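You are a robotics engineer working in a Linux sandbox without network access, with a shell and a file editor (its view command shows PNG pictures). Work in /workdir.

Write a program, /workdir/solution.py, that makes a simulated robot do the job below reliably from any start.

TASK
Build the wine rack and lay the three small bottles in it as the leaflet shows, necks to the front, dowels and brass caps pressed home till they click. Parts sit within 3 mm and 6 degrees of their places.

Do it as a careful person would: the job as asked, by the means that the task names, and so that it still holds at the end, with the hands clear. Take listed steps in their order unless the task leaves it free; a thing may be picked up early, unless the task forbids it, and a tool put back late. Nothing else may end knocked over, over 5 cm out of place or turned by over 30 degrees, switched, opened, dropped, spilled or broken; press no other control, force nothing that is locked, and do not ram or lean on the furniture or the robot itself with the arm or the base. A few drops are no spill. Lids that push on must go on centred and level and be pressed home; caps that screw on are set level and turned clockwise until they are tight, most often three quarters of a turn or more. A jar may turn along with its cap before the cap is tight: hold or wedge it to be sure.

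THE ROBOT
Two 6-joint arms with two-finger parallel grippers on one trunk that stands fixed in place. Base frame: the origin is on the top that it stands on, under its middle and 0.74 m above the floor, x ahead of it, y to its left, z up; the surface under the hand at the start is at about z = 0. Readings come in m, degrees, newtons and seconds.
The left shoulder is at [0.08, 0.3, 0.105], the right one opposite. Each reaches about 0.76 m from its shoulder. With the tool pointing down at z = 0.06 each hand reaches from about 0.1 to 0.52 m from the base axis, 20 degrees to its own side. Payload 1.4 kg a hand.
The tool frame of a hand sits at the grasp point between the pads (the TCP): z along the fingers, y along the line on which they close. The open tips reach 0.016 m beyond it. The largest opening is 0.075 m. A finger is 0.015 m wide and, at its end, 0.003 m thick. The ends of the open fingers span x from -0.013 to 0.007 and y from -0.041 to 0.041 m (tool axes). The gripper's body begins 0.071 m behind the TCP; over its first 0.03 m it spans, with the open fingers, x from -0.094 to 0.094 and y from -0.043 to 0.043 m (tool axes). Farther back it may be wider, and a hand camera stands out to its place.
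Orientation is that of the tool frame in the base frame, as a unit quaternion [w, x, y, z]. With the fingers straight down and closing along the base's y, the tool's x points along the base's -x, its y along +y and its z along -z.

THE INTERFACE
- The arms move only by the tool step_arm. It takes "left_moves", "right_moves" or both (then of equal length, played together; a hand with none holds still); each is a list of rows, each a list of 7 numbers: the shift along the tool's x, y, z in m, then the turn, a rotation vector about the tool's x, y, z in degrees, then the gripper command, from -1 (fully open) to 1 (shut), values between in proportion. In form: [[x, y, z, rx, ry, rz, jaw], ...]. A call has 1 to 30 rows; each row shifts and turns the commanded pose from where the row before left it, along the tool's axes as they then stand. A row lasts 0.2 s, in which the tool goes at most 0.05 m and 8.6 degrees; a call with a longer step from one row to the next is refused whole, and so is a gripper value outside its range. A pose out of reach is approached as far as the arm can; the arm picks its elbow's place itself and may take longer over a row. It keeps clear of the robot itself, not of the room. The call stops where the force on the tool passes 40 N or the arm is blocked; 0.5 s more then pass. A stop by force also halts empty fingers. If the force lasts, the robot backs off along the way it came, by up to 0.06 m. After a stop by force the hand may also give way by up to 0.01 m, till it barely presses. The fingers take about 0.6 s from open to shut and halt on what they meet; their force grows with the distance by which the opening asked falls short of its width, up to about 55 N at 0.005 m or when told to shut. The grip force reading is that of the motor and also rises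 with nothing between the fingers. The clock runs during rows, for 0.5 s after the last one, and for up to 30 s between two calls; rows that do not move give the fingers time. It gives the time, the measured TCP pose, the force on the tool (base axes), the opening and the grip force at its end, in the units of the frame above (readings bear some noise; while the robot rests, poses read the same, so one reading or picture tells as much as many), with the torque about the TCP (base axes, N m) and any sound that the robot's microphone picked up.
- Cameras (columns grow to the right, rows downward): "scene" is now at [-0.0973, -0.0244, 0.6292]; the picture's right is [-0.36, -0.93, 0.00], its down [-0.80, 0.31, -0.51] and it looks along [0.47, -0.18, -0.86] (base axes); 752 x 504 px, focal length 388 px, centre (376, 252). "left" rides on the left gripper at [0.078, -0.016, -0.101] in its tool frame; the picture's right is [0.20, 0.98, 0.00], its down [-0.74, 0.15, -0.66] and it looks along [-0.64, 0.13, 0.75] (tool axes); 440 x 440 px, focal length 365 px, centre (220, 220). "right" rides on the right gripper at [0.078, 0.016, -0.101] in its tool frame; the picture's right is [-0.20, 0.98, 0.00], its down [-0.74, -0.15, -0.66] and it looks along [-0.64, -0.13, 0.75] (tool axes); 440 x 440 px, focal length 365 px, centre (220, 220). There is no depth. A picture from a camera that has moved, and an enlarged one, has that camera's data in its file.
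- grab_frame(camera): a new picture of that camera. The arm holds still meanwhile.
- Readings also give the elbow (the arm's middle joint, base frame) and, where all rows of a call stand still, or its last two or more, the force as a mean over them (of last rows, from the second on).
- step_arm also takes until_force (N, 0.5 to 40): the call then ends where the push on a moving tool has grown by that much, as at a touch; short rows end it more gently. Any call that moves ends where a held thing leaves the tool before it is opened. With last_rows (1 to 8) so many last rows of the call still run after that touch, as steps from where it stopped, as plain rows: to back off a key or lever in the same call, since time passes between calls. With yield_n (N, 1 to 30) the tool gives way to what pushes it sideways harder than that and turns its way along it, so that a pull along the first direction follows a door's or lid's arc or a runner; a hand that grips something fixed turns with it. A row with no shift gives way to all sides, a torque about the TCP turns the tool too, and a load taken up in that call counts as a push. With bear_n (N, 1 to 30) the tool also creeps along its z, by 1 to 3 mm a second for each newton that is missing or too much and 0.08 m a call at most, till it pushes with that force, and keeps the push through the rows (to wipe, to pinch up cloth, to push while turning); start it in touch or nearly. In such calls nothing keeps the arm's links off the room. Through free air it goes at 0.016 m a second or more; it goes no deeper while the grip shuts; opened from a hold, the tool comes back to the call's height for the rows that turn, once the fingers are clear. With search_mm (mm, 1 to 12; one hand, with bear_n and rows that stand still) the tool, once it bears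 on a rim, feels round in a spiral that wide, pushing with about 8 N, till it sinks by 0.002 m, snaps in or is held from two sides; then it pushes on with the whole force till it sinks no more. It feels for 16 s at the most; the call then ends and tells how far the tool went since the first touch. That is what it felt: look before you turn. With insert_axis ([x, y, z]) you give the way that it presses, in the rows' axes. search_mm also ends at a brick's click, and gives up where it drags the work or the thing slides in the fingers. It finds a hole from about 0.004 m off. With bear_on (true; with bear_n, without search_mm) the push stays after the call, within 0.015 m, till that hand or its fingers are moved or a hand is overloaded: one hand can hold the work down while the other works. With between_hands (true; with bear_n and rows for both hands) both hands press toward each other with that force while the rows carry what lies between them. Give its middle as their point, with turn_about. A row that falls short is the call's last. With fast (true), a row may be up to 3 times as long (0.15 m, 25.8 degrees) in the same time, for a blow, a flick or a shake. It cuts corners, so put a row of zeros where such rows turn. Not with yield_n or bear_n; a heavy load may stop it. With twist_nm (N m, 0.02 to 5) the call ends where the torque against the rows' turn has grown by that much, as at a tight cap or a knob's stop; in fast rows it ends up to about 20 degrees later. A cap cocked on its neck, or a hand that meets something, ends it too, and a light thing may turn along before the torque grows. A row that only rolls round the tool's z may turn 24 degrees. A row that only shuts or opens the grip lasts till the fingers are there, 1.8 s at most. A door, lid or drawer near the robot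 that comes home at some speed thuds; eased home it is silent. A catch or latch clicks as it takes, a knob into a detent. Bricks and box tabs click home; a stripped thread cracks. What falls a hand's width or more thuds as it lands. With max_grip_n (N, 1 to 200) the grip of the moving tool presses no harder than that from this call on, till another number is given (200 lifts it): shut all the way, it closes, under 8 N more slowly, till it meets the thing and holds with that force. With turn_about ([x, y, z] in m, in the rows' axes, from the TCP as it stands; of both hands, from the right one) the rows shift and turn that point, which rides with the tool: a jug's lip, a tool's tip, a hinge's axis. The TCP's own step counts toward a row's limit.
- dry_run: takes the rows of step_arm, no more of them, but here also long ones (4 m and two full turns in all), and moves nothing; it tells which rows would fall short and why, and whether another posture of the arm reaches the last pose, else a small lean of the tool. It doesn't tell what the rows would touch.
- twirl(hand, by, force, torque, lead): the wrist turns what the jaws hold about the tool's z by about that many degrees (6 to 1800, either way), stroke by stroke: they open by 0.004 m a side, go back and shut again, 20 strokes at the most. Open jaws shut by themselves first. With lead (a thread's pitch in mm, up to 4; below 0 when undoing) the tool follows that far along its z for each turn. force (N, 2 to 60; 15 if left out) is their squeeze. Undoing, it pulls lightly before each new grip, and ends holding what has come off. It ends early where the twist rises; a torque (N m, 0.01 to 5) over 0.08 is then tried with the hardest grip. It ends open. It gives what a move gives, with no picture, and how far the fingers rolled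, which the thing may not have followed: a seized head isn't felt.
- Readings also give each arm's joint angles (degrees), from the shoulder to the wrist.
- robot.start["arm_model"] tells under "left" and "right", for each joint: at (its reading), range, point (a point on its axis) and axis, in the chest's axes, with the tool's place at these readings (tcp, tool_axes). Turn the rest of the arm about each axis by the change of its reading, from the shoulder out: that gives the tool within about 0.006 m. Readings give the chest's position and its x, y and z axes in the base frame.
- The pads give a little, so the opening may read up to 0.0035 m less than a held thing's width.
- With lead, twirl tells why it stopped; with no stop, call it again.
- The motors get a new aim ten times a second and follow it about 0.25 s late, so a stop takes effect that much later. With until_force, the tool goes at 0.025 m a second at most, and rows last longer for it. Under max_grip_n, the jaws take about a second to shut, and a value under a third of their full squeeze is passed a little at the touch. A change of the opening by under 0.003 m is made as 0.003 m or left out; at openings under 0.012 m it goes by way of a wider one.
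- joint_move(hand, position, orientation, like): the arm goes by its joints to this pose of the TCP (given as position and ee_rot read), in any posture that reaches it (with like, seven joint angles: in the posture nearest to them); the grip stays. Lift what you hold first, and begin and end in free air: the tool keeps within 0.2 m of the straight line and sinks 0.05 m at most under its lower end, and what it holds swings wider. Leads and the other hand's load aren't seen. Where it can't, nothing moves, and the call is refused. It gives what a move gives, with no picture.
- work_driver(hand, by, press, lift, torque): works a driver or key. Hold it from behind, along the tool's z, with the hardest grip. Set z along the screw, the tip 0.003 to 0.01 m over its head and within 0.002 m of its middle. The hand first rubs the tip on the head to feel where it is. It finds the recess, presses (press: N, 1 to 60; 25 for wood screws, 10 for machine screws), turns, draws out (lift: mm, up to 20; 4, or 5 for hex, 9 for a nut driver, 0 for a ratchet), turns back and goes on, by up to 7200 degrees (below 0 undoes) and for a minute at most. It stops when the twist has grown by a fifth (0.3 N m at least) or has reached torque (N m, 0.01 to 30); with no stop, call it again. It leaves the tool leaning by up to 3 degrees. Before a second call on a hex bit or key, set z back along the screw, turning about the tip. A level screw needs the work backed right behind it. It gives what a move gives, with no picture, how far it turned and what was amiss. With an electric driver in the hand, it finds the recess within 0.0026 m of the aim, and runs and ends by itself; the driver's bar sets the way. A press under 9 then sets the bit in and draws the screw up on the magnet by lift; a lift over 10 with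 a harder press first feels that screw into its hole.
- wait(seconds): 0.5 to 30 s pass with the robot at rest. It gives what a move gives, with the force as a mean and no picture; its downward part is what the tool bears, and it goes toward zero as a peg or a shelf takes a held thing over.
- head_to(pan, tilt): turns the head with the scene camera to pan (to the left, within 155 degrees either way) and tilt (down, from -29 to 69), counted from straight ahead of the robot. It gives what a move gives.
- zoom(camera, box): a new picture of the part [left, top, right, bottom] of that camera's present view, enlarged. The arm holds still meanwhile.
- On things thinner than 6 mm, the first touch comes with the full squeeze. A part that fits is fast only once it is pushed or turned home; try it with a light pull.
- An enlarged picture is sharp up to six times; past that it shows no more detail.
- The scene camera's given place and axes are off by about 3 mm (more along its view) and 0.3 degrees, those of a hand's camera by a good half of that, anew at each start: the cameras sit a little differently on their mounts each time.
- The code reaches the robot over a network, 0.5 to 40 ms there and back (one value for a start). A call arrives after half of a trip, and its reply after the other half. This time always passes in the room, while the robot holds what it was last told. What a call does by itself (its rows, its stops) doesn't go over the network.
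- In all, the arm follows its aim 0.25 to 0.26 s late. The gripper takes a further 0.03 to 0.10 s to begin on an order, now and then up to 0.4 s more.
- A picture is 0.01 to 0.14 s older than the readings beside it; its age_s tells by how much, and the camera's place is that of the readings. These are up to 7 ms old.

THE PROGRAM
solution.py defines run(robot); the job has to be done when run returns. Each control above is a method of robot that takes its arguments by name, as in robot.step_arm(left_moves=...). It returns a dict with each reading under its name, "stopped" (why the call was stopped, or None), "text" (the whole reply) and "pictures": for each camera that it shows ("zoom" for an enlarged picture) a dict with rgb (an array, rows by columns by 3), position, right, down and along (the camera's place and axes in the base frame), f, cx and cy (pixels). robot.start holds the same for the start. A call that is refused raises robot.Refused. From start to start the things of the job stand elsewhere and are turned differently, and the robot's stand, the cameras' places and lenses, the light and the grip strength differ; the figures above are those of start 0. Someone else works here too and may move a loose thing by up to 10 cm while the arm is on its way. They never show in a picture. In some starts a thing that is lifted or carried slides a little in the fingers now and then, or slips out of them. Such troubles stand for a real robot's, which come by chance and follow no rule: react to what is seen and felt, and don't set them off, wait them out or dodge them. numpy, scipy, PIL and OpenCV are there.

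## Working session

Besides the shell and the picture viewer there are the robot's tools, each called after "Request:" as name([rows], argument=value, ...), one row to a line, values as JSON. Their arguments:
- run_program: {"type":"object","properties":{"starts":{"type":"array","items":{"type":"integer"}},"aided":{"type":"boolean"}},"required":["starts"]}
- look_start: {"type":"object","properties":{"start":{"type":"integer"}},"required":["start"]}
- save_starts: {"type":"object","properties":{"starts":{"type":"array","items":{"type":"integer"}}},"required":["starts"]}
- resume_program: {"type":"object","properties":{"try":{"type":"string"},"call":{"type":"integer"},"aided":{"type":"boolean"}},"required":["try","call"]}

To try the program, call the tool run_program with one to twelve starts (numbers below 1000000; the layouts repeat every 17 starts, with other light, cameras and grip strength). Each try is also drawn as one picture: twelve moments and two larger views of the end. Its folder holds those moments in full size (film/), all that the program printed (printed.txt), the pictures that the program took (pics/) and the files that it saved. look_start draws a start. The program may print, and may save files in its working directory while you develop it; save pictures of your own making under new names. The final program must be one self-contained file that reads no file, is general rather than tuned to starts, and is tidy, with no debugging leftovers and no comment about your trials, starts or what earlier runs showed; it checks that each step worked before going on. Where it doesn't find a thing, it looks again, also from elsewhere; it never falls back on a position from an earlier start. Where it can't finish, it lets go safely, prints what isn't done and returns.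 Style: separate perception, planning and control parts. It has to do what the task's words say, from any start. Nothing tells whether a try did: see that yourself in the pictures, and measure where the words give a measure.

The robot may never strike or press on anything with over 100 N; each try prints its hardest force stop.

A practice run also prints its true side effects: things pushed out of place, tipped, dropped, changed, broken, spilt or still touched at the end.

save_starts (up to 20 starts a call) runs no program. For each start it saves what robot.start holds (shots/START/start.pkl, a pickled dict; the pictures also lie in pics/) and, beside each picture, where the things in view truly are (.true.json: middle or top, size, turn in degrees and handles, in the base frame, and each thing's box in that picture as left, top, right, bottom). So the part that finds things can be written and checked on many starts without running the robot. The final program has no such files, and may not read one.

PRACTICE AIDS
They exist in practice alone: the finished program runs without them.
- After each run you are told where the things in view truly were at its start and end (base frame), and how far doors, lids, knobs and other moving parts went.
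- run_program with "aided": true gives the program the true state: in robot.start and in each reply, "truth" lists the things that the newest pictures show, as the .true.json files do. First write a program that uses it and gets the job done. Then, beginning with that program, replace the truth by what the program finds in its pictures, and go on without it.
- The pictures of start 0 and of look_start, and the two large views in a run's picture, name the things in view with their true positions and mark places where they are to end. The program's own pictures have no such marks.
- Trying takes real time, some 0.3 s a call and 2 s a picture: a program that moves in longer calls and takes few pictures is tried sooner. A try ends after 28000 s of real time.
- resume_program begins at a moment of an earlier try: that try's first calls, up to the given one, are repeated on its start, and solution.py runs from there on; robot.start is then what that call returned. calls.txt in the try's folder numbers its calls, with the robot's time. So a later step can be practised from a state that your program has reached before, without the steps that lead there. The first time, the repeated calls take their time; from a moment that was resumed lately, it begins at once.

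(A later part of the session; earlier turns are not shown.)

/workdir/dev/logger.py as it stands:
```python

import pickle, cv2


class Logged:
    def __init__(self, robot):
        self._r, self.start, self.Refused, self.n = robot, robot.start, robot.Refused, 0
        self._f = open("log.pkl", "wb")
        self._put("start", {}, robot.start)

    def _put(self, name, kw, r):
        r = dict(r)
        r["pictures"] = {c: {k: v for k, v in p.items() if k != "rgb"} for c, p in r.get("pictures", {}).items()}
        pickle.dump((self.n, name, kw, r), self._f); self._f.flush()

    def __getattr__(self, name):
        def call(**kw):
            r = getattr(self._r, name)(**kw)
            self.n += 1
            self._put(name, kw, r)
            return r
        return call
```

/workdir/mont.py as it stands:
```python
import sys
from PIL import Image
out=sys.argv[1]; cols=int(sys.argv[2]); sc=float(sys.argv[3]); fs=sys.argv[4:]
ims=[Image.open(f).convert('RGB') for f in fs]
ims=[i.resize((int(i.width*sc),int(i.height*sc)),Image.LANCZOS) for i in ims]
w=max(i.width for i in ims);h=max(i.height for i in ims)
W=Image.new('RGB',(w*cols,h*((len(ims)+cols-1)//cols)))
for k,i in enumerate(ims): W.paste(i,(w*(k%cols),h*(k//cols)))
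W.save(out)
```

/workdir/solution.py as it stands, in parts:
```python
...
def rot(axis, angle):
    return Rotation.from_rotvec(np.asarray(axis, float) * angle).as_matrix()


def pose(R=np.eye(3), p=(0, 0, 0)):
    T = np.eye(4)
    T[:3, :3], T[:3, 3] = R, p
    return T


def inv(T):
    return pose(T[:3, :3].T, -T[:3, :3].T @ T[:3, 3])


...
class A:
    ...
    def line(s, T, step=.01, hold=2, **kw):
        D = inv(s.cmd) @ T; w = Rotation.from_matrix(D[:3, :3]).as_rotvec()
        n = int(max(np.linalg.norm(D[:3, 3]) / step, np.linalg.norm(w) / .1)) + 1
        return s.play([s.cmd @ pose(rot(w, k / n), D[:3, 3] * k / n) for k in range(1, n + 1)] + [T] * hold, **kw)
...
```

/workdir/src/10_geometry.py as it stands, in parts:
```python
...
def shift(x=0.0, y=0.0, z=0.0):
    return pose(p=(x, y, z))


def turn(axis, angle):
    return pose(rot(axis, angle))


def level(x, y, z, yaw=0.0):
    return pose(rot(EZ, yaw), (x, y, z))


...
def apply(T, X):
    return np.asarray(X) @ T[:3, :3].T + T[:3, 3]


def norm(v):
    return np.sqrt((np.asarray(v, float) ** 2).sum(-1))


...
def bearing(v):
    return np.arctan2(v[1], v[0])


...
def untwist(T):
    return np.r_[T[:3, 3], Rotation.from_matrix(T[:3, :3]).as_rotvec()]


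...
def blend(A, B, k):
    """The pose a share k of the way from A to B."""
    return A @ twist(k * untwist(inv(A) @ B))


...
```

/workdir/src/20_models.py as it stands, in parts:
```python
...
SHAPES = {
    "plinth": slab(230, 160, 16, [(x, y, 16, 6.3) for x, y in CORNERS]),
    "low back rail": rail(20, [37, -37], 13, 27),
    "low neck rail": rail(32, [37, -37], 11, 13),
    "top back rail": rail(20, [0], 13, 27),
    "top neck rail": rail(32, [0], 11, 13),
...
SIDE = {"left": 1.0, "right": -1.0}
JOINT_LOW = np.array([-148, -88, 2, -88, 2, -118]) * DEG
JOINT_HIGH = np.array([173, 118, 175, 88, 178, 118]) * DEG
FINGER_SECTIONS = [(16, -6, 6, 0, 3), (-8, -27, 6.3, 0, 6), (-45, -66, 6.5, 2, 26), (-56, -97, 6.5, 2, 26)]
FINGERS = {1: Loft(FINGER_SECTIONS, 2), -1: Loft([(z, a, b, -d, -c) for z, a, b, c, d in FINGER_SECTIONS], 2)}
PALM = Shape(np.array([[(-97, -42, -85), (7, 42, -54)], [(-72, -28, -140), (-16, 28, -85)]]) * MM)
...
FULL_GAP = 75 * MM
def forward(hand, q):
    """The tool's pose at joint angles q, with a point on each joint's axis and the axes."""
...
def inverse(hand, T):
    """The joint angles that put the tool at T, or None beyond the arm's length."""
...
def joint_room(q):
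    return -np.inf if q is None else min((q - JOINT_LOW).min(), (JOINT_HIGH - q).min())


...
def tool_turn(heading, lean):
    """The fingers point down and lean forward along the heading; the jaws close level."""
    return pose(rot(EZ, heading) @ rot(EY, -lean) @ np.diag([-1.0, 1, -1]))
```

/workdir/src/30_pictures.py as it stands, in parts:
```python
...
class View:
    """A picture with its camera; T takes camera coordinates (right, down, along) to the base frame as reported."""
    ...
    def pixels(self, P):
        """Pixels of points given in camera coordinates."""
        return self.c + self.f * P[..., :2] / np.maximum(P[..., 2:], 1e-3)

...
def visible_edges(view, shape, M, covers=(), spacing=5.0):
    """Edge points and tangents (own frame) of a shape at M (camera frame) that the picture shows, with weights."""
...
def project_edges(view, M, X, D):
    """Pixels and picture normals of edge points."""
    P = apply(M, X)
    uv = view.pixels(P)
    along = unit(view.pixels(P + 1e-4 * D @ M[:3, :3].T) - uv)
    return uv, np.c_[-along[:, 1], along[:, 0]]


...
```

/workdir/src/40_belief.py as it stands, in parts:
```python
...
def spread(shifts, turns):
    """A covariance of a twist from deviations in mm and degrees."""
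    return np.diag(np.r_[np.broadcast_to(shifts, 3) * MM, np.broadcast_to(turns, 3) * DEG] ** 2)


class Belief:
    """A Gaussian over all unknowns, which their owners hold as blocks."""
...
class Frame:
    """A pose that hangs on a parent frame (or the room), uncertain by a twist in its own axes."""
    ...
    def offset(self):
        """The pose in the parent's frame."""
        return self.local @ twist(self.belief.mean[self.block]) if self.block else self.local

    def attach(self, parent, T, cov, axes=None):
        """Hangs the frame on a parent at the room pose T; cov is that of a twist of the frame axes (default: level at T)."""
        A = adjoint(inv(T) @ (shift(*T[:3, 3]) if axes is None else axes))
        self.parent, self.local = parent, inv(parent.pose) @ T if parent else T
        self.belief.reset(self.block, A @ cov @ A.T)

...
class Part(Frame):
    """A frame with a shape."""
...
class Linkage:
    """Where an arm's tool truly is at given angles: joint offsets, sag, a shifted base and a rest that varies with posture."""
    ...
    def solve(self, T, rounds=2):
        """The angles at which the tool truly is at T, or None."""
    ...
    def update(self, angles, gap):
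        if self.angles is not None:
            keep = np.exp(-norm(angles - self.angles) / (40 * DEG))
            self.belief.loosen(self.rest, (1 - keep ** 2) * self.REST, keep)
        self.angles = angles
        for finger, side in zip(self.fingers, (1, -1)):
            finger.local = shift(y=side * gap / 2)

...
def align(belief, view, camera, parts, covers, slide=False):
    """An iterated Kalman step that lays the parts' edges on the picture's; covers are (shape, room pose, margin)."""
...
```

```bash
cd /workdir/src; python - <<'E'
s=open('20_models.py').read()
s=s.replace("FINGER_SECTIONS = [(16, -6, 6, 0, 3), (-8, -27, 6.3, 0, 6), (-45, -66, 6.5, 2, 26), (-56, -97, 6.5, 2, 26)]",
"FINGER_SECTIONS = [(15.7, -5.85, 6.05, 0.1, 2.8), (-11.4, -29.4, 6.3, 0.8, 7.45), (-40, -51.4, 6.4, 2.7, 19.2),\n                   (-48, -68, 6.5, 3, 25), (-56, -97, 6.5, 3, 26)]")
open('20_models.py','w').write(s)
E
cat > 70_arm.py <<'E'
# ======================================================================================
# Control: one arm, with its joints' friction and play made up for
# ======================================================================================

class Blocked(Exception):
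    """A move was stopped before its end."""


def eased(count):
    """Shares of a way for count rows, gentle at both ends."""
    speed = np.minimum(np.minimum(np.arange(count) + 0.6, np.arange(count)[::-1] + 0.4), 2.6)
    return np.cumsum(speed) / speed.sum()


class Arm:
    """Moves one arm through link angles; the command leads each joint by the lag that it last showed."""
    FRICTION = np.array([0.45, 0.8, 0.9, 0.85, 0.65, 0.75]) * DEG
    PLAY = np.array([0.2, 0.04, 0.04, 0.06, 0.1, 0.1]) * DEG
    SLACK = np.array([0.08, 0.08, 0.08, 0.15, 0.15, 0.15]) * DEG
    STIFFNESS = np.array([80, 80, 80, 40, 10, 10])

    def __init__(self, robot, hand, linkage):
        self.robot, self.hand, self.linkage = robot, hand, linkage
        self.jaw, self.squeeze, self.sounds = -1.0, 200, []
        self.bias, self.way = np.zeros(6), np.zeros(6)
        self.read(robot.start)
        self.command, self.anchored = self.motors.copy(), False

    @property
    def angles(self):
        return self.linkage.angles

    @property
    def tool(self):
        return self.linkage.pose

    def read(self, reply, before=None):
        w, *xyz = reply[self.hand + "_ee_rot"]
        self.reading = pose(Rotation.from_quat([*xyz, w]).as_matrix(), reply[self.hand + "_position"])
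        self.motors = inverse(self.hand, self.reading)
        if self.motors is None:
            self.motors = np.delete(reply[self.hand + "_joint angles"], 2) * DEG
        self.gap, self.force = reply[self.hand + "_finger_gap"], np.array(reply[self.hand + "_force"])
        self.sounds += [line.lower() for line in reply["text"].splitlines() if "sound" in line.lower() or "heard" in line.lower()]
        before = next(a for a in (before, self.angles, self.motors) if a is not None)
        self.linkage.update(np.clip(before, self.motors - self.PLAY, self.motors + self.PLAY), self.gap)
        self.reply = reply

    def anchor(self):
        """Sets the robot's own commanded pose, which the rows build on, to the one kept here."""
        T = forward(self.hand, self.command)[0]
        *xyz, w = Rotation.from_matrix(T[:3, :3]).as_quat()
        self.read(self.robot.joint_move(hand=self.hand, position=T[:3, 3].tolist(), orientation=[w, *xyz],
                                        like=np.insert(self.command / DEG, 2, 0).tolist()))
        self.anchored = True

    def send(self, commands, jaws=None, before=None, **options):
        """Plays joint commands as rows; gives why they were stopped, if they were."""
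        if not self.anchored:
            self.anchor()
        rows, last = [], self.command
        for command, jaw in zip(commands, np.broadcast_to(self.jaw if jaws is None else jaws, len(commands))):
            command = np.clip(command, JOINT_LOW - DEG, JOINT_HIGH + DEG)
            for count in range(1, 200):
                poses = [forward(self.hand, last + (command - last) * k / count)[0] for k in range(count + 1)]
                steps = np.array([untwist(inv(A) @ B) for A, B in zip(poses, poses[1:])])
                if norm(steps[:, :3]).max() < 0.049 and norm(steps[:, 3:]).max() < 8.5 * DEG:
                    break
            rows += [([*step[:3], *step[3:] / DEG, float(jaw)], last + (command - last) * (k + 1) / count)
                     for k, step in enumerate(steps)]
            last = command
        for first in range(0, len(rows), 30):
            batch = rows[first:first + 30]
            reply = self.robot.step_arm(**{self.hand + "_moves": [row for row, _ in batch]}, max_grip_n=self.squeeze, **options)
            self.command, self.jaw = batch[-1][1], batch[-1][0][6]
            self.read(reply, before)
            if reply["stopped"]:
                self.command, self.anchored = self.motors + self.bias, False
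                self.way[:] = 0
                return reply["stopped"]
        return None

    def lead(self, path):
        """The commands that take the links along a path of angles."""
        commands, command, links = [], self.command.copy(), self.angles.copy()
        for target in path:
            error = target - links
            moving = (np.abs(error) > self.SLACK) | (error * self.way > 0)
            self.way = np.where(moving, np.sign(error), self.way)
            links = np.where(moving, target, links)
            command = np.where(moving, target + self.bias + self.way * (self.FRICTION + self.PLAY), command)
            commands.append(command)
        return commands

    def follow(self, path, rest=1, jaw=None, free=True):
        """Follows a path of link angles; in free air the lags that remain are learnt."""
        start, commands = self.angles, self.lead(path)
        before = path[-5] if len(path) > 5 else start
        stopped = self.send(commands + commands[-1:] * rest, jaw, before)
        if stopped:
            raise Blocked(stopped)
        if free:
            lag = self.command - self.motors - self.way * self.FRICTION
            self.bias = np.where(self.way != 0, np.clip(lag, self.bias - 1.5 * DEG, self.bias + 1.5 * DEG), self.bias)

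    def sweep(self, waypoints, pace=1.0, **options):
        """Goes through waypoints of link angles, straight in the joints."""
        path, last = [], self.angles
        for angles in waypoints:
            way = [forward(self.hand, last + (angles - last) * k / 4)[0] for k in range(5)]
            steps = np.array([untwist(inv(A) @ B) for A, B in zip(way, way[1:])])
            rows = 4 * max(norm(steps[:, :3]).max() / 0.042, norm(steps[:, 3:]).max() / (7.5 * DEG)) / pace
            path += list(last + (angles - last) * eased(int(rows + min(rows + 1, 3)))[:, None])
            last = angles
        self.follow(path, **options)

    def straight(self, T, speed):
        """The link angles, row by row, of a straight way to the tool pose T."""
        start = self.tool
        step = untwist(inv(start) @ T)
        rows = max(norm(step[:3]), 0.15 * norm(step[3:])) / (0.2 * speed)
        path = [self.linkage.solve(blend(start, T, k)) for k in eased(int(rows + min(rows + 1, 2)))]
        if any(joint_room(angles) < -DEG for angles in path):
            raise Blocked("out of reach")
        return path

    def glide(self, T, speed=0.06, **options):
        self.follow(self.straight(T, speed), **options)

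    def miss(self, T, points):
        """How far points that ride with the tool are from where they would be at the tool pose T."""
        return apply(T, points) - apply(self.tool, points)

    def settle(self, T, points=np.zeros((1, 3)), within=0.6 * MM, tries=4):
        """Trims the joints till the points (tool frame) are in their places, sideways most of all."""
        for _ in range(tries):
            miss = self.miss(T, points)
            if norm(miss * (1, 1, 0.5)).max() < within and norm(untwist(inv(self.tool) @ T)[3:]) < 1.2 * DEG:
                return
            error = self.linkage.solve(T) - self.angles
            _, joints, axes = forward(self.hand, self.angles)
            effect = np.concatenate([np.cross(axes, p - joints).T * [[1], [1], [0.5]] for p in apply(self.tool, points)])
            effort = np.where(error * self.way >= 0, 0.03, 0.06)
            G = np.r_[effect, np.diag(effort), 0.05 * axes.T]
            change = np.linalg.lstsq(G, np.r_[effect @ error, np.zeros(6), 0.05 * axes.T @ error], rcond=None)[0]
            self.follow([self.angles + change], rest=1)

    def open(self, gap, rest=3):
        self.send([self.command] * rest, jaw_for(gap))

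    def close(self, force):
        self.squeeze = force
        self.send([self.command] * 3, 1.0)


def jaw_for(gap):
    return float(np.clip(1 - 2 * gap / FULL_GAP, -1, 1))


E
cd ../dev; cat > xbase.py <<'E'

import pickle, time
np.set_printoptions(precision=2, suppress=True, linewidth=170)
class Rig:
    def __init__(s, robot):
        s.robot = robot; s.B = B = Belief(); s.parts = []
        s.head = Frame(B, None, np.eye(4), spread([3, 3, 5], 0.3))
        s.arms, s.cams = {}, {}
        for h in SIDE:
            L = Linkage(B, h); s.arms[h] = Arm(robot, h, L)
            s.cams[h] = Frame(B, L, inv(s.arms[h].reading) @ View(robot.start['pictures'][h]).T, spread([1.2, 1.2, 2], 0.15))
    def add(s, kind, T, cov):
        p = Part(s.B, kind, SHAPES[kind]); p.attach(None, T, cov); s.parts.append(p); return p
    def covers(s, hand=None):
        out = []
        for h, a in s.arms.items():
            body = a.linkage.body()
            out += [(PALM, a.tool, .003)] if h == hand else [(sh, T, .008) for sh, T in body]
        return out
    def look(s, cam, at=None, k=1, slide=False, tag='', only=None):
        fr = s.head if cam == 'scene' else s.cams[cam]
        if at is None: v = View(s.robot.grab_frame(camera=cam)['pictures'][cam])
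        else:
            base = s.base[cam]; u = base.pixels(apply(inv(fr.pose), at)); w = np.round(base.size / k); lo = np.clip(np.round(u - w / 2), 0, base.size - w)
            v = View(s.robot.zoom(camera=cam, box=[int(a) for a in (*lo, *(lo + w))])['pictures']['zoom'])
        if cam == 'scene': fr.local = v.T
        t = time.process_time()
        back = inv(fr.pose); parts = []
        for p in only or s.parts:
            P = apply(back, p.middle); u = v.pixels(P); r = v.f * p.shape.reach / max(P[2], .02)
            if P[2] > 0 and (u > -r).all() and (u < v.size + r).all(): parts.append(p)
        if cam != 'scene': parts += s.arms[cam].linkage.fingers
        m = align(s.B, v, fr, parts, s.covers(cam), slide)
        s.B.mean, s.B.cov = m.mean, m.cov
        print(tag, cam, 'cpu %.2f' % (time.process_time() - t), ' '.join('%s %.2f/%d' % (p.kind, m.support[p], m.seen[p]) for p in parts if m.seen[p] > 8))
        s.n = getattr(s, 'n', 0) + 1
        im = v.rgb.copy(); back = inv(fr.pose); Ms = [(p.shape, back @ p.pose, 0.) for p in parts]
        for i, (sh, M, _) in enumerate(Ms):
            X, D, W = visible_edges(v, sh, M, Ms[:i] + Ms[i + 1:] + [(a, back @ b, c) for a, b, c in s.covers(cam)], 4)
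            for u in np.round(project_edges(v, M, X, D)[0]).astype(int): im[u[1], u[0]] = (0, 255, 255)
        cv2.imwrite('v%03d_%s.png' % (s.n, tag), im[..., ::-1])
        return m
    def begin(s):
        R, L = s.arms['right'], s.arms['left']
        s.base = {h: View(s.robot.start['pictures'][h]) for h in SIDE}
        s.robot.head_to(pan=-12, tilt=55)
        L.sweep([np.array([0, -20, 100, 70, 90, 0]) * DEG])
        R.sweep(np.array([[0, 0, 80, 60, 90, 0], [-70, 0, 80, 60, 90, 0]]) * DEG)
        s.base['scene'] = View(s.robot.grab_frame(camera='scene')['pictures']['scene']); s.head.local = s.base['scene'].T
    def start0(s):
        rest = spread([1.5, 1.5, .1], [.05, .05, 1.5])
        s.plinth = s.add('plinth', level(.203, -.131, 0, -17 * DEG), rest)
        s.rails = [s.add(n, level(x, .125, .009, -np.pi / 2), rest) for n, x in [('low back rail', .313), ('low neck rail', .361), ('top back rail', .409), ('top neck rail', .457)]]
        s.posts = [s.add('post', level(.263, y, .009), rest) for y in (.094, .156, .218)] + [s.add('post', level(.371, -.019, 0), rest)]
        s.dowels = [s.add('dowel', level(.212, y, .011), spread([1.5, 1.5, .5], 1)) for y in (.032, .094, .156, .218)]
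        s.caps = [s.add('cap', level(x, y, .009), rest) for x, y in [(.206, -.335), (.223, -.394), (.223, -.456), (.223, -.518)]]
        s.bottles = [s.add(k, pose(rot(EY, -np.pi / 2), (.469, y, .043)), spread([1.5, 1.5, .5], 1)) for k, y in [('chardonnay', -.345), ('merlot', -.425), ('rose', -.505)]]
        for at in [(.22, -.13, 0), (.33, .12, .02), (.33, -.42, .02)]: s.look('scene', at, 2.4, tag='survey', slide=True)
        R = s.arms['right']
        R.sweep([np.array([0, 0, 80, 60, 90, 0]) * DEG])
        for p, hd, ln in [((.27, -.12, .13), 50, 15), ((.24, -.03, .14), 75, 30), ((.29, -.13, .10), -20, 15)]:
            R.sweep([R.linkage.solve(shift(*p) @ tool_turn(hd * DEG, ln * DEG))], rest=2); s.look('right', slide=True, tag='cal')
        print('offsets', s.B.mean[R.linkage.offsets] / DEG, 'mount', s.B.mean[s.cams['right'].block] * 1e3)
    def say(s, tag, T=None, h='right'):
        R = s.arms[h]
        print(tag, 't %.1f' % R.reply['t'], 'tool', R.tool[:3, 3] * 1e3, '' if T is None else 'miss %s' % ((T[:3, 3] - R.tool[:3, 3]) * 1e3), 'F', R.force, 'gap %.1f' % (R.gap * 1e3), R.sounds); R.sounds = []
def up(T, z): return shift(z=z) @ T
E
cat > x1.py <<'E'
def run(robot):
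    robot = Logged(robot); s = Rig(robot); s.begin(); s.start0(); R = s.arms['right']
    data = []
    for d, hole in zip(s.dowels[:2], [(95, 60), (95, -60)]):
        g = lambda: shift(*apply(d.pose, (0, 0, .046))) @ tool_turn(65 * DEG, 15 * DEG)
        R.sweep([R.linkage.solve(up(g(), .07)), R.linkage.solve(up(g(), .025))], jaw=jaw_for(.03), rest=2); s.say('hover', up(g(), .025))
        s.look('right', tag='hover', slide=True); s.say('seen', up(g(), .025))
        R.settle(up(g(), .022)); s.say('settled', up(g(), .022))
        R.glide(g()); s.say('down', g()); R.settle(g()); s.say('settled', g())
        s.look('right', tag='down'); s.say('seen', g())
        R.close(40); s.say('closed'); print(R.reply['text'][-600:])
        d.attach(R.linkage, d.pose, spread([1, .5, 1], [.7, 2, 1]), R.tool)
        R.glide(up(R.tool, .05)); s.say('lifted')
        def goal(z):
            P = s.plinth.pose @ shift(hole[0] * MM, hole[1] * MM, z); T = P @ inv(d.offset)
            a = bearing(P[:3, 3] - (.06, -.3, 0)) - bearing(-T[:3, 0])
            return P @ turn(EZ, a) @ inv(d.offset)
        foot = lambda: d.offset[None, :3, 3]
        R.sweep([R.linkage.solve(goal(.06)), R.linkage.solve(goal(.026))], rest=2); s.say('over', goal(.026))
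        s.look('right', tag='over'); print('held', untwist(d.offset)[:3] * 1e3, d.offset[:3, 2])
        s.look('right', d.pose[:3, 3], 2.5, tag='overz'); print('held', untwist(d.offset)[:3] * 1e3, d.offset[:3, 2])
        s.look('scene', d.pose[:3, 3], 6, tag='overs'); print('held', untwist(d.offset)[:3] * 1e3, d.offset[:3, 2])
        R.settle(goal(.02), foot()); s.say('settled', goal(.02)); print('foot', R.miss(goal(.02), foot()) * 1e3)
        s.look('right', d.pose[:3, 3], 2.5, tag='near'); print('foot', R.miss(goal(.02), foot()) * 1e3)
        R.glide(goal(.007), speed=.02, free=False); s.say('in', goal(.007))
        s.look('scene', d.pose[:3, 3], 6, tag='ins')
        for z in (0, -.01, -.02, -.03, -.04):
            R.follow([R.linkage.solve(goal(z))], rest=2, free=False); s.say('press %g' % z, goal(z)); data.append((R.command, R.motors, R.reply))
            print([l for l in R.reply['text'].split('\n') if not l.startswith(('left', 'right', 'chest', 'head', 't:'))])
        R.send([R.motors + R.bias] * 3); R.way[:] = 0; s.say('relaxed')
        R.open(.03); d.attach(None, d.pose, spread(1, 1)); R.glide(up(R.tool, .06)); s.say('up')
        s.look('scene', d.middle, 6, tag='done'); print('seat', (inv(s.plinth.pose) @ d.pose)[:3, 3] * 1e3)
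    pickle.dump(data, open('data.pkl', 'wb'))
E
cat > mk.sh <<'E'
#!/bin/bash
cd /workdir; cat src/[1-7]*.py dev/logger.py dev/xbase.py dev/$1 > solution.py; python -m py_compile solution.py && echo built
E
chmod +x mk.sh; ./mk.sh x1.py
```

```text
built
```

Request:
run_program(starts=[0])

```text
start 0: the program ran to its end; ended at 92 s after 81 calls; force stops 0; side effects: none; picture: runs/009_start0/film.png
truly, at the start (base frame, m): limestone plinth middle [0.203, -0.131, 0.008], turned -17.0 degrees; rack post middle [0.263, 0.218, 0.051], turned -90.0 degrees; rack post middle [0.263, 0.156, 0.051], turned -90.0 degrees; rack post middle [0.263, 0.094, 0.051], turned -90.0 degrees; rack post middle [0.371, -0.019, 0.042], turned 98.0 degrees; two bottle back rail middle [0.313, 0.125, 0.019], turned -90.0 degrees; two bottle neck rail middle [0.361, 0.125, 0.025], turned -90.0 degrees; one bottle back rail middle [0.409, 0.125, 0.019], turned -90.0 degrees; one bottle neck rail middle [0.457, 0.125, 0.025], turned -90.0 degrees; small merlot bottle middle [0.375, -0.425, 0.043], turned -90.0 degrees; small chardonnay bottle middle [0.375, -0.345, 0.043], turned -90.0 degrees; beech dowel middle [0.212, 0.218, 0.035], turned -90.0 degrees; brass post cap middle [0.206, -0.335, 0.02], turned -15.0 degrees; beech dowel middle [0.212, 0.156, 0.035], turned -90.0 degrees; beech dowel middle [0.212, 0.094, 0.035], turned -90.0 degrees; beech dowel middle [0.212, 0.032, 0.035], turned -90.0 degrees
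truly, at the end (base frame, m): limestone plinth middle [0.203, -0.131, 0.008], turned -17.0 degrees; rack post middle [0.263, 0.218, 0.051], turned -90.0 degrees; rack post middle [0.263, 0.156, 0.051], turned -90.0 degrees; rack post middle [0.263, 0.094, 0.051], turned -90.0 degrees; rack post middle [0.371, -0.019, 0.042], turned 98.0 degrees; two bottle back rail middle [0.313, 0.125, 0.019], turned -90.0 degrees; two bottle neck rail middle [0.361, 0.125, 0.025], turned -90.0 degrees; one bottle back rail middle [0.409, 0.125, 0.019], turned -90.0 degrees; one bottle neck rail middle [0.457, 0.125, 0.025], turned -90.0 degrees; small merlot bottle middle [0.375, -0.425, 0.043], turned -90.0 degrees; small rose bottle middle [0.375, -0.505, 0.043], turned -90.0 degrees; small chardonnay bottle middle [0.375, -0.345, 0.043], turned -90.0 degrees; beech dowel middle [0.212, 0.218, 0.035], turned -90.0 degrees; brass post cap middle [0.206, -0.335, 0.02], turned -15.0 degrees; beech dowel middle [0.212, 0.156, 0.035], turned -90.0 degrees; brass post cap middle [0.223, -0.394, 0.02], turned -90.0 degrees
F [ 0.9 -0.2  2.1] gap 29.7 []
closed t 70.5 tool [212.32  92.48  55.09]  F [-0.4 -2.7  2.5] gap 10.8 []
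00.6, 69.9, 90.4, -0.1]
left_elbow: [-0.0122, 0.3002, 0.3519]
right_position: [0.2163, 0.0845, 0.0519]
right_ee_rot: [0.092, -0.541, 0.834, 0.057]
right_force: [-0.4, -2.7, 2.5]
right_mean force: [-0.13, -1.22, 2.08]
right_wrist_torque: [0.06, -0.04, -0.04]
right_finger_gap: 0.0108
right_grip_force: 32.7
right_joint angles: [68.0, 31.1, 0.0, 80.6, 55.9, 90.7, 1.9]
right_elbow: [0.119, -0.155, 0.3311]
right joints allow a turn about the tool's z of: [120.0, -120.0]
chest position: [0.0, -0.0001, 0.105]
chest axes: [[1.0, 0.0, 0.0], [0.0, 1.0, 0.0], [0.0, 0.0, 1.0]]
head pan, tilt: [-12.0, 54.9]
lifted t 72.5 tool [211.65  90.74  99.25]  F [ -2.8 -10.   -5.4] gap 10.8 []
over t 76.0 tool [ 275.54 -218.24   71.25] miss [-0.98 -0.22 -0.98] F [0.5 1.5 2.6] gap 10.8 []
over right cpu 0.05 plinth 0.91/174 dowel 0.84/33 dowel 0.90/46 chardonnay 0.79/103 finger 0.94/98 finger 0.96/86
held [ 9.34 -0.07 43.23] [-0.25  0.   -0.97]
overz right cpu 0.03 plinth 0.94/96 dowel 0.92/91 finger 0.63/68 finger 0.87/40
held [ 9.36 -0.1  43.31] [-0.25  0.   -0.97]
overs scene cpu 0.03 plinth 0.94/154 dowel 0.33/20 dowel 0.80/11 chardonnay 0.85/11
held [ 9.45 -0.08 43.06] [-0.25  0.   -0.97]
settled t 79.9 tool [ 274.88 -216.52   64.23] miss [-0.06 -0.89 -0.14] F [3.8 3.6 0.7] gap 10.8 []
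foot [[-0.29 -1.1  -0.15]]
near right cpu 0.03 plinth 0.92/85 dowel 0.93/91 finger 0.67/68 finger 0.88/40
foot [[-0.02 -0.91  0.22]]
in t 81.7 tool [ 274.9  -217.61   59.06] miss [-0.35  0.2  -7.82] F [-0.5  1.  12.5] gap 10.8 []
ins scene cpu 0.03 plinth 0.88/140 dowel 0.32/26 dowel 0.35/9 chardonnay 0.95/9
press 0 t 82.9 tool [ 281.67 -215.12   55.24] miss [ -7.15  -2.3  -10.98] F [ 1.7 -0.9 14.4] gap 10.8 []
[]
press -0.01 t 84.0 tool [ 291.48 -211.47   47.4 ] miss [-16.96  -5.95 -13.14] F [ 1.7  0.2 11.4] gap 10.8 []
[]
press -0.02 t 85.2 tool [ 298.9  -208.92   39.69] miss [-24.37  -8.51 -15.43] F [ 2.4 -0.5 11.3] gap 10.8 []
[]
press -0.03 t 86.3 tool [ 301.55 -208.03   32.7 ] miss [-27.02  -9.4  -18.44] F [ 0.2  0.1 12.4] gap 10.8 []
[]
press -0.04 t 87.4 tool [ 301.66 -208.05   31.7 ] miss [-27.13  -9.39 -27.44] F [ 1.4  1.1 21.2] gap 10.8 []
[]
relaxed t 88.7 tool [ 302.43 -207.39   33.04]  F [-4.8 -0.6  0.6] gap 10.8 []
up t 92.2 tool [ 302.75 -209.28   91.48]  F [ 0.   0.7 -4.5] gap 29.7 []
done scene cpu 0.04 plinth 0.82/195 dowel 0.36/56 dowel 0.03/50
seat [124.91 -39.7   -9.87]
```

```bash
cd /workdir; grep -v -e '^left_' -e '^right_' -e '^chest' -e '^head' -e '^right joints' runs/009_start0/printed.txt | head -60; ls runs/009_start0
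```

```text
survey scene cpu 0.27 plinth 0.97/296 low back rail 0.94/101 low neck rail 0.92/107 top back rail 0.96/91 top neck rail 0.93/99 post 0.86/75 post 0.91/75 dowel 0.65/35 dowel 0.69/36 cap 0.94/25 cap 0.94/23 chardonnay 0.88/99 merlot 0.88/83 rose 0.99/12
survey scene cpu 0.10 plinth 0.97/153 low back rail 0.94/177 low neck rail 0.92/200 top back rail 0.95/164 top neck rail 0.92/182 post 0.87/75 post 0.86/77 post 0.84/79 post 0.91/75 dowel 0.64/36 dowel 0.67/36 dowel 0.64/36 dowel 0.61/37
survey scene cpu 0.04 plinth 0.96/122 cap 0.94/25 cap 0.93/23 chardonnay 0.85/189 merlot 0.83/183 rose 0.83/159
cal right cpu 0.17 plinth 0.96/107 low back rail 0.84/46 low neck rail 0.84/86 top back rail 0.89/69 top neck rail 0.89/77 post 0.95/42 post 0.87/84 dowel 0.30/9 finger 0.87/114 finger 0.96/101
cal right cpu 0.13 low back rail 0.85/168 low neck rail 0.84/204 top back rail 0.90/125 top neck rail 0.85/78 post 0.87/86 post 0.84/52 post 0.83/43 post 0.89/55 dowel 0.64/48 dowel 0.68/33 dowel 0.46/9 finger 0.96/119 finger 0.94/106
cal right cpu 0.05 plinth 0.94/171 chardonnay 0.78/17 finger 0.94/121 finger 0.97/108
offsets [ 0.29 -0.47 -0.6  -1.62  0.09 -0.16] mount [-0.08  0.08  0.21 -0.37  1.18  2.02]
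hover t 27.8 tool [210.59  34.42  83.11] miss [ 1.49 -2.16 -1.16] F [0.5 0.2 3.2] gap 29.7 []
hover right cpu 0.12 low back rail 0.90/139 low neck rail 0.89/85 top back rail 0.93/35 top neck rail 0.96/24 post 0.76/66 post 0.85/41 dowel 0.66/71 dowel 0.27/20 dowel 0.33/19 dowel 0.20/15 finger 0.90/124 finger 0.91/118
seen t 27.8 tool [210.63  34.31  83.05] miss [ 1.44 -2.04 -1.17] F [0.5 0.2 3.2] gap 29.7 []
settled t 28.9 tool [212.24  32.38  79.01] miss [-0.17 -0.11 -0.14] F [-1.1  0.7  3.5] gap 29.7 []
down t 30.2 tool [212.14  31.65  57.22] miss [-0.08  0.62 -0.34] F [-0.9  1.4  3.7] gap 29.7 []
settled t 33.9 tool [211.58  32.2   56.1 ] miss [0.48 0.07 0.78] F [ 1.7 -1.2 -3.9] gap 29.7 []
down right cpu 0.07 low back rail 0.94/91 low neck rail 0.81/51 top back rail 0.96/13 post 0.76/41 post 0.95/18 dowel 0.57/82 finger 0.79/125 finger 0.93/118
seen t 33.9 tool [211.28  32.13  55.83] miss [0.8  0.17 1.01] F [ 1.7 -1.2 -3.9] gap 29.7 []
closed t 36.0 tool [210.64  31.22  56.74]  F [ 1.2 -0.4  0. ] gap 10.8 []
 0.0, 100.3, 70.0, 90.4, 0.0]
lifted t 37.9 tool [209.92  29.69 103.23]  F [ 0.4 -1.2 -5.5] gap 10.8 []
over t 40.6 tool [ 311.36 -101.76   78.97] miss [-1.45 -1.09 -7.06] F [-0.3 -0.5  3.9] gap 10.8 []
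over right cpu 0.06 plinth 0.96/118 low back rail 0.94/59 low neck rail 0.85/108 top back rail 0.92/63 post 0.92/51 dowel 0.85/46 finger 0.92/98 finger 0.95/86
held [ 9.15 -0.15 44.97] [-0.24 -0.   -0.97]
overz right cpu 0.04 plinth 0.96/81 post 0.95/49 dowel 0.92/95 finger 0.63/67 finger 0.83/39
held [ 9.28 -0.13 44.79] [-0.25 -0.   -0.97]
overs scene cpu 0.04 plinth 0.96/117 low back rail 0.81/36 low neck rail 0.80/18 post 0.92/179 dowel 0.86/11
held [ 9.19 -0.15 44.98] [-0.25 -0.   -0.97]
settled t 44.6 tool [ 310.87 -102.69   65.3 ] miss [-1.08 -1.02  0.55] F [ 0.7 -0.7 -2.6] gap 10.8 []
foot [[-1.29 -1.04  0.54]]
near right cpu 0.04 plinth 0.94/67 post 0.96/25 dowel 0.92/95 finger 0.59/67 finger 0.82/40
foot [[-1.24 -1.05  0.91]]
in t 46.4 tool [ 310.01 -103.17   56.74] miss [-0.28 -0.62 -3.88] F [3.4 3.9 8. ] gap 10.8 []
ins scene cpu 0.04 plinth 0.95/81 low back rail 0.79/34 post 0.93/158
press 0 t 47.6 tool [ 310.2  -103.15   53.9 ] miss [-0.48 -0.63 -8.03] F [ 2.   2.3 10. ] gap 10.8 []
[]
press -0.01 t 48.8 tool [ 311.02 -102.56   48.19] miss [ -1.29  -1.23 -12.32] F [ 0.4  1.  10.7] gap 10.8 ['heard: snap']
['heard: snap']
press -0.02 t 49.9 tool [ 310.97 -102.55   47.36] miss [ -1.25  -1.24 -21.49] F [ 1.   1.5 18.1] gap 10.8 []
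[]
press -0.03 t 51.0 tool [ 312.87 -101.06   45.61] miss [ -3.14  -2.74 -29.74] F [-1.1  0.1 22. ] gap 10.8 []
[]
press -0.04 t 52.1 tool [314.73 -99.45  41.47] miss [ -5.01  -4.36 -35.6 ] F [-2.7 -1.5 24.6] gap 10.8 []
[]
relaxed t 53.2 tool [315.09 -99.    42.88]  F [-0.3  0.9 -0.5] gap 10.8 []
up t 56.5 tool [315.27 -99.02 102.  ]  F [-0.3 -1.  -4.8] gap 29.7 []
done scene cpu 0.06 plinth 0.92/117 low back rail 0.84/45 low neck rail 0.82/34 top back rail 0.88/9 post 0.92/179 dowel 0.39/51
seat [101.77  66.83  -1.6 ]
hover t 59.7 tool [210.79  95.34  90.19] miss [ 1.27 -0.7  -8.42] F [3.8 6.4 3. ] gap 29.7 []
hover right cpu 0.09 low back rail 0.85/71 low neck rail 0.77/49 top back rail 0.88/35 top neck rail 0.93/28 post 0.92/132 post 0.83/71 post 0.90/50 dowel 0.66/68 dowel 0.35/25 dowel 0.43/23 finger 0.87/124 finger 0.94/117
seen t 59.7 tool [210.23  95.67  90.47] miss [ 1.85 -1.03 -8.68] F [3.8 6.4 3. ] gap 29.7 []
settled t 63.6 tool [213.82  93.69  78.  ] miss [-1.74  0.96  0.79] F [1.4 7.  1.9] gap 29.7 []
down t 64.9 tool [212.95  95.23  60.29] miss [-0.87 -0.59 -3.5 ] F [ 1.2 -0.7  3.1] gap 29.7 []
settled t 68.7 tool [212.5   94.37  56.72] miss [-0.42  0.27  0.07] F [ 0.9 -0.2  2.1] gap 29.7 []
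down right cpu 0.07 low back rail 0.85/57 low neck rail 0.82/34 top back rail 0.75/11 post 0.92/76 post 0.72/46 post 0.95/18 dowel 0.63/83 finger 0.82/124 finger 0.88/118
seen t 68.7 tool [212.5   93.9   56.65] miss [-0.41  0.77  0.22] F [ 0.9 -0.2  2.1] gap 29.7 []
closed t 70.5 tool [212.32  92.48  55.09]  F [-0.4 -2.7  2.5] gap 10.8 []
00.6, 69.9, 90.4, -0.1]
lifted t 72.5 tool [211.65  90.74  99.25]  F [ -2.8 -10.   -5.4] gap 10.8 []
over t 76.0 tool [ 275.54 -218.24   71.25] miss [-0.98 -0.22 -0.98] F [0.5 1.5 2.6] gap 10.8 []
over right cpu 0.05 plinth 0.91/174 dowel 0.84/33 dowel 0.90/46 chardonnay 0.79/103 finger 0.94/98 finger 0.96/86
held [ 9.34 -0.07 43.23] [-0.25  0.   -0.97]
overz right cpu 0.03 plinth 0.94/96 dowel 0.92/91 finger 0.63/68 finger 0.87/40
calls.txt
data.pkl
film
film.png
log.pkl
pics
printed.txt
solution.py
v001_survey.png
v002_survey.png
v003_survey.png
v004_cal.png
v005_cal.png
v006_cal.png
v007_hover.png
v008_down.png
v009_over.png
v010_overz.png
v011_overs.png
v012_near.png
v013_ins.png
v014_done.png
v015_hover.png
v016_down.png
v017_over.png
v018_overz.png
v019_overs.png
v020_near.png
v021_ins.png
v022_done.png
```

```bash
cd /workdir; r=runs/009_start0; python mont.py pics/m.png 3 1 $r/v007* $r/v009* $r/v012* $r/v020* $r/v015* $r/v016* && python mont.py pics/m2.png 2 1 $r/v013* $r/v014* $r/v021* $r/v022* && echo ok
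```

```text
ok
```

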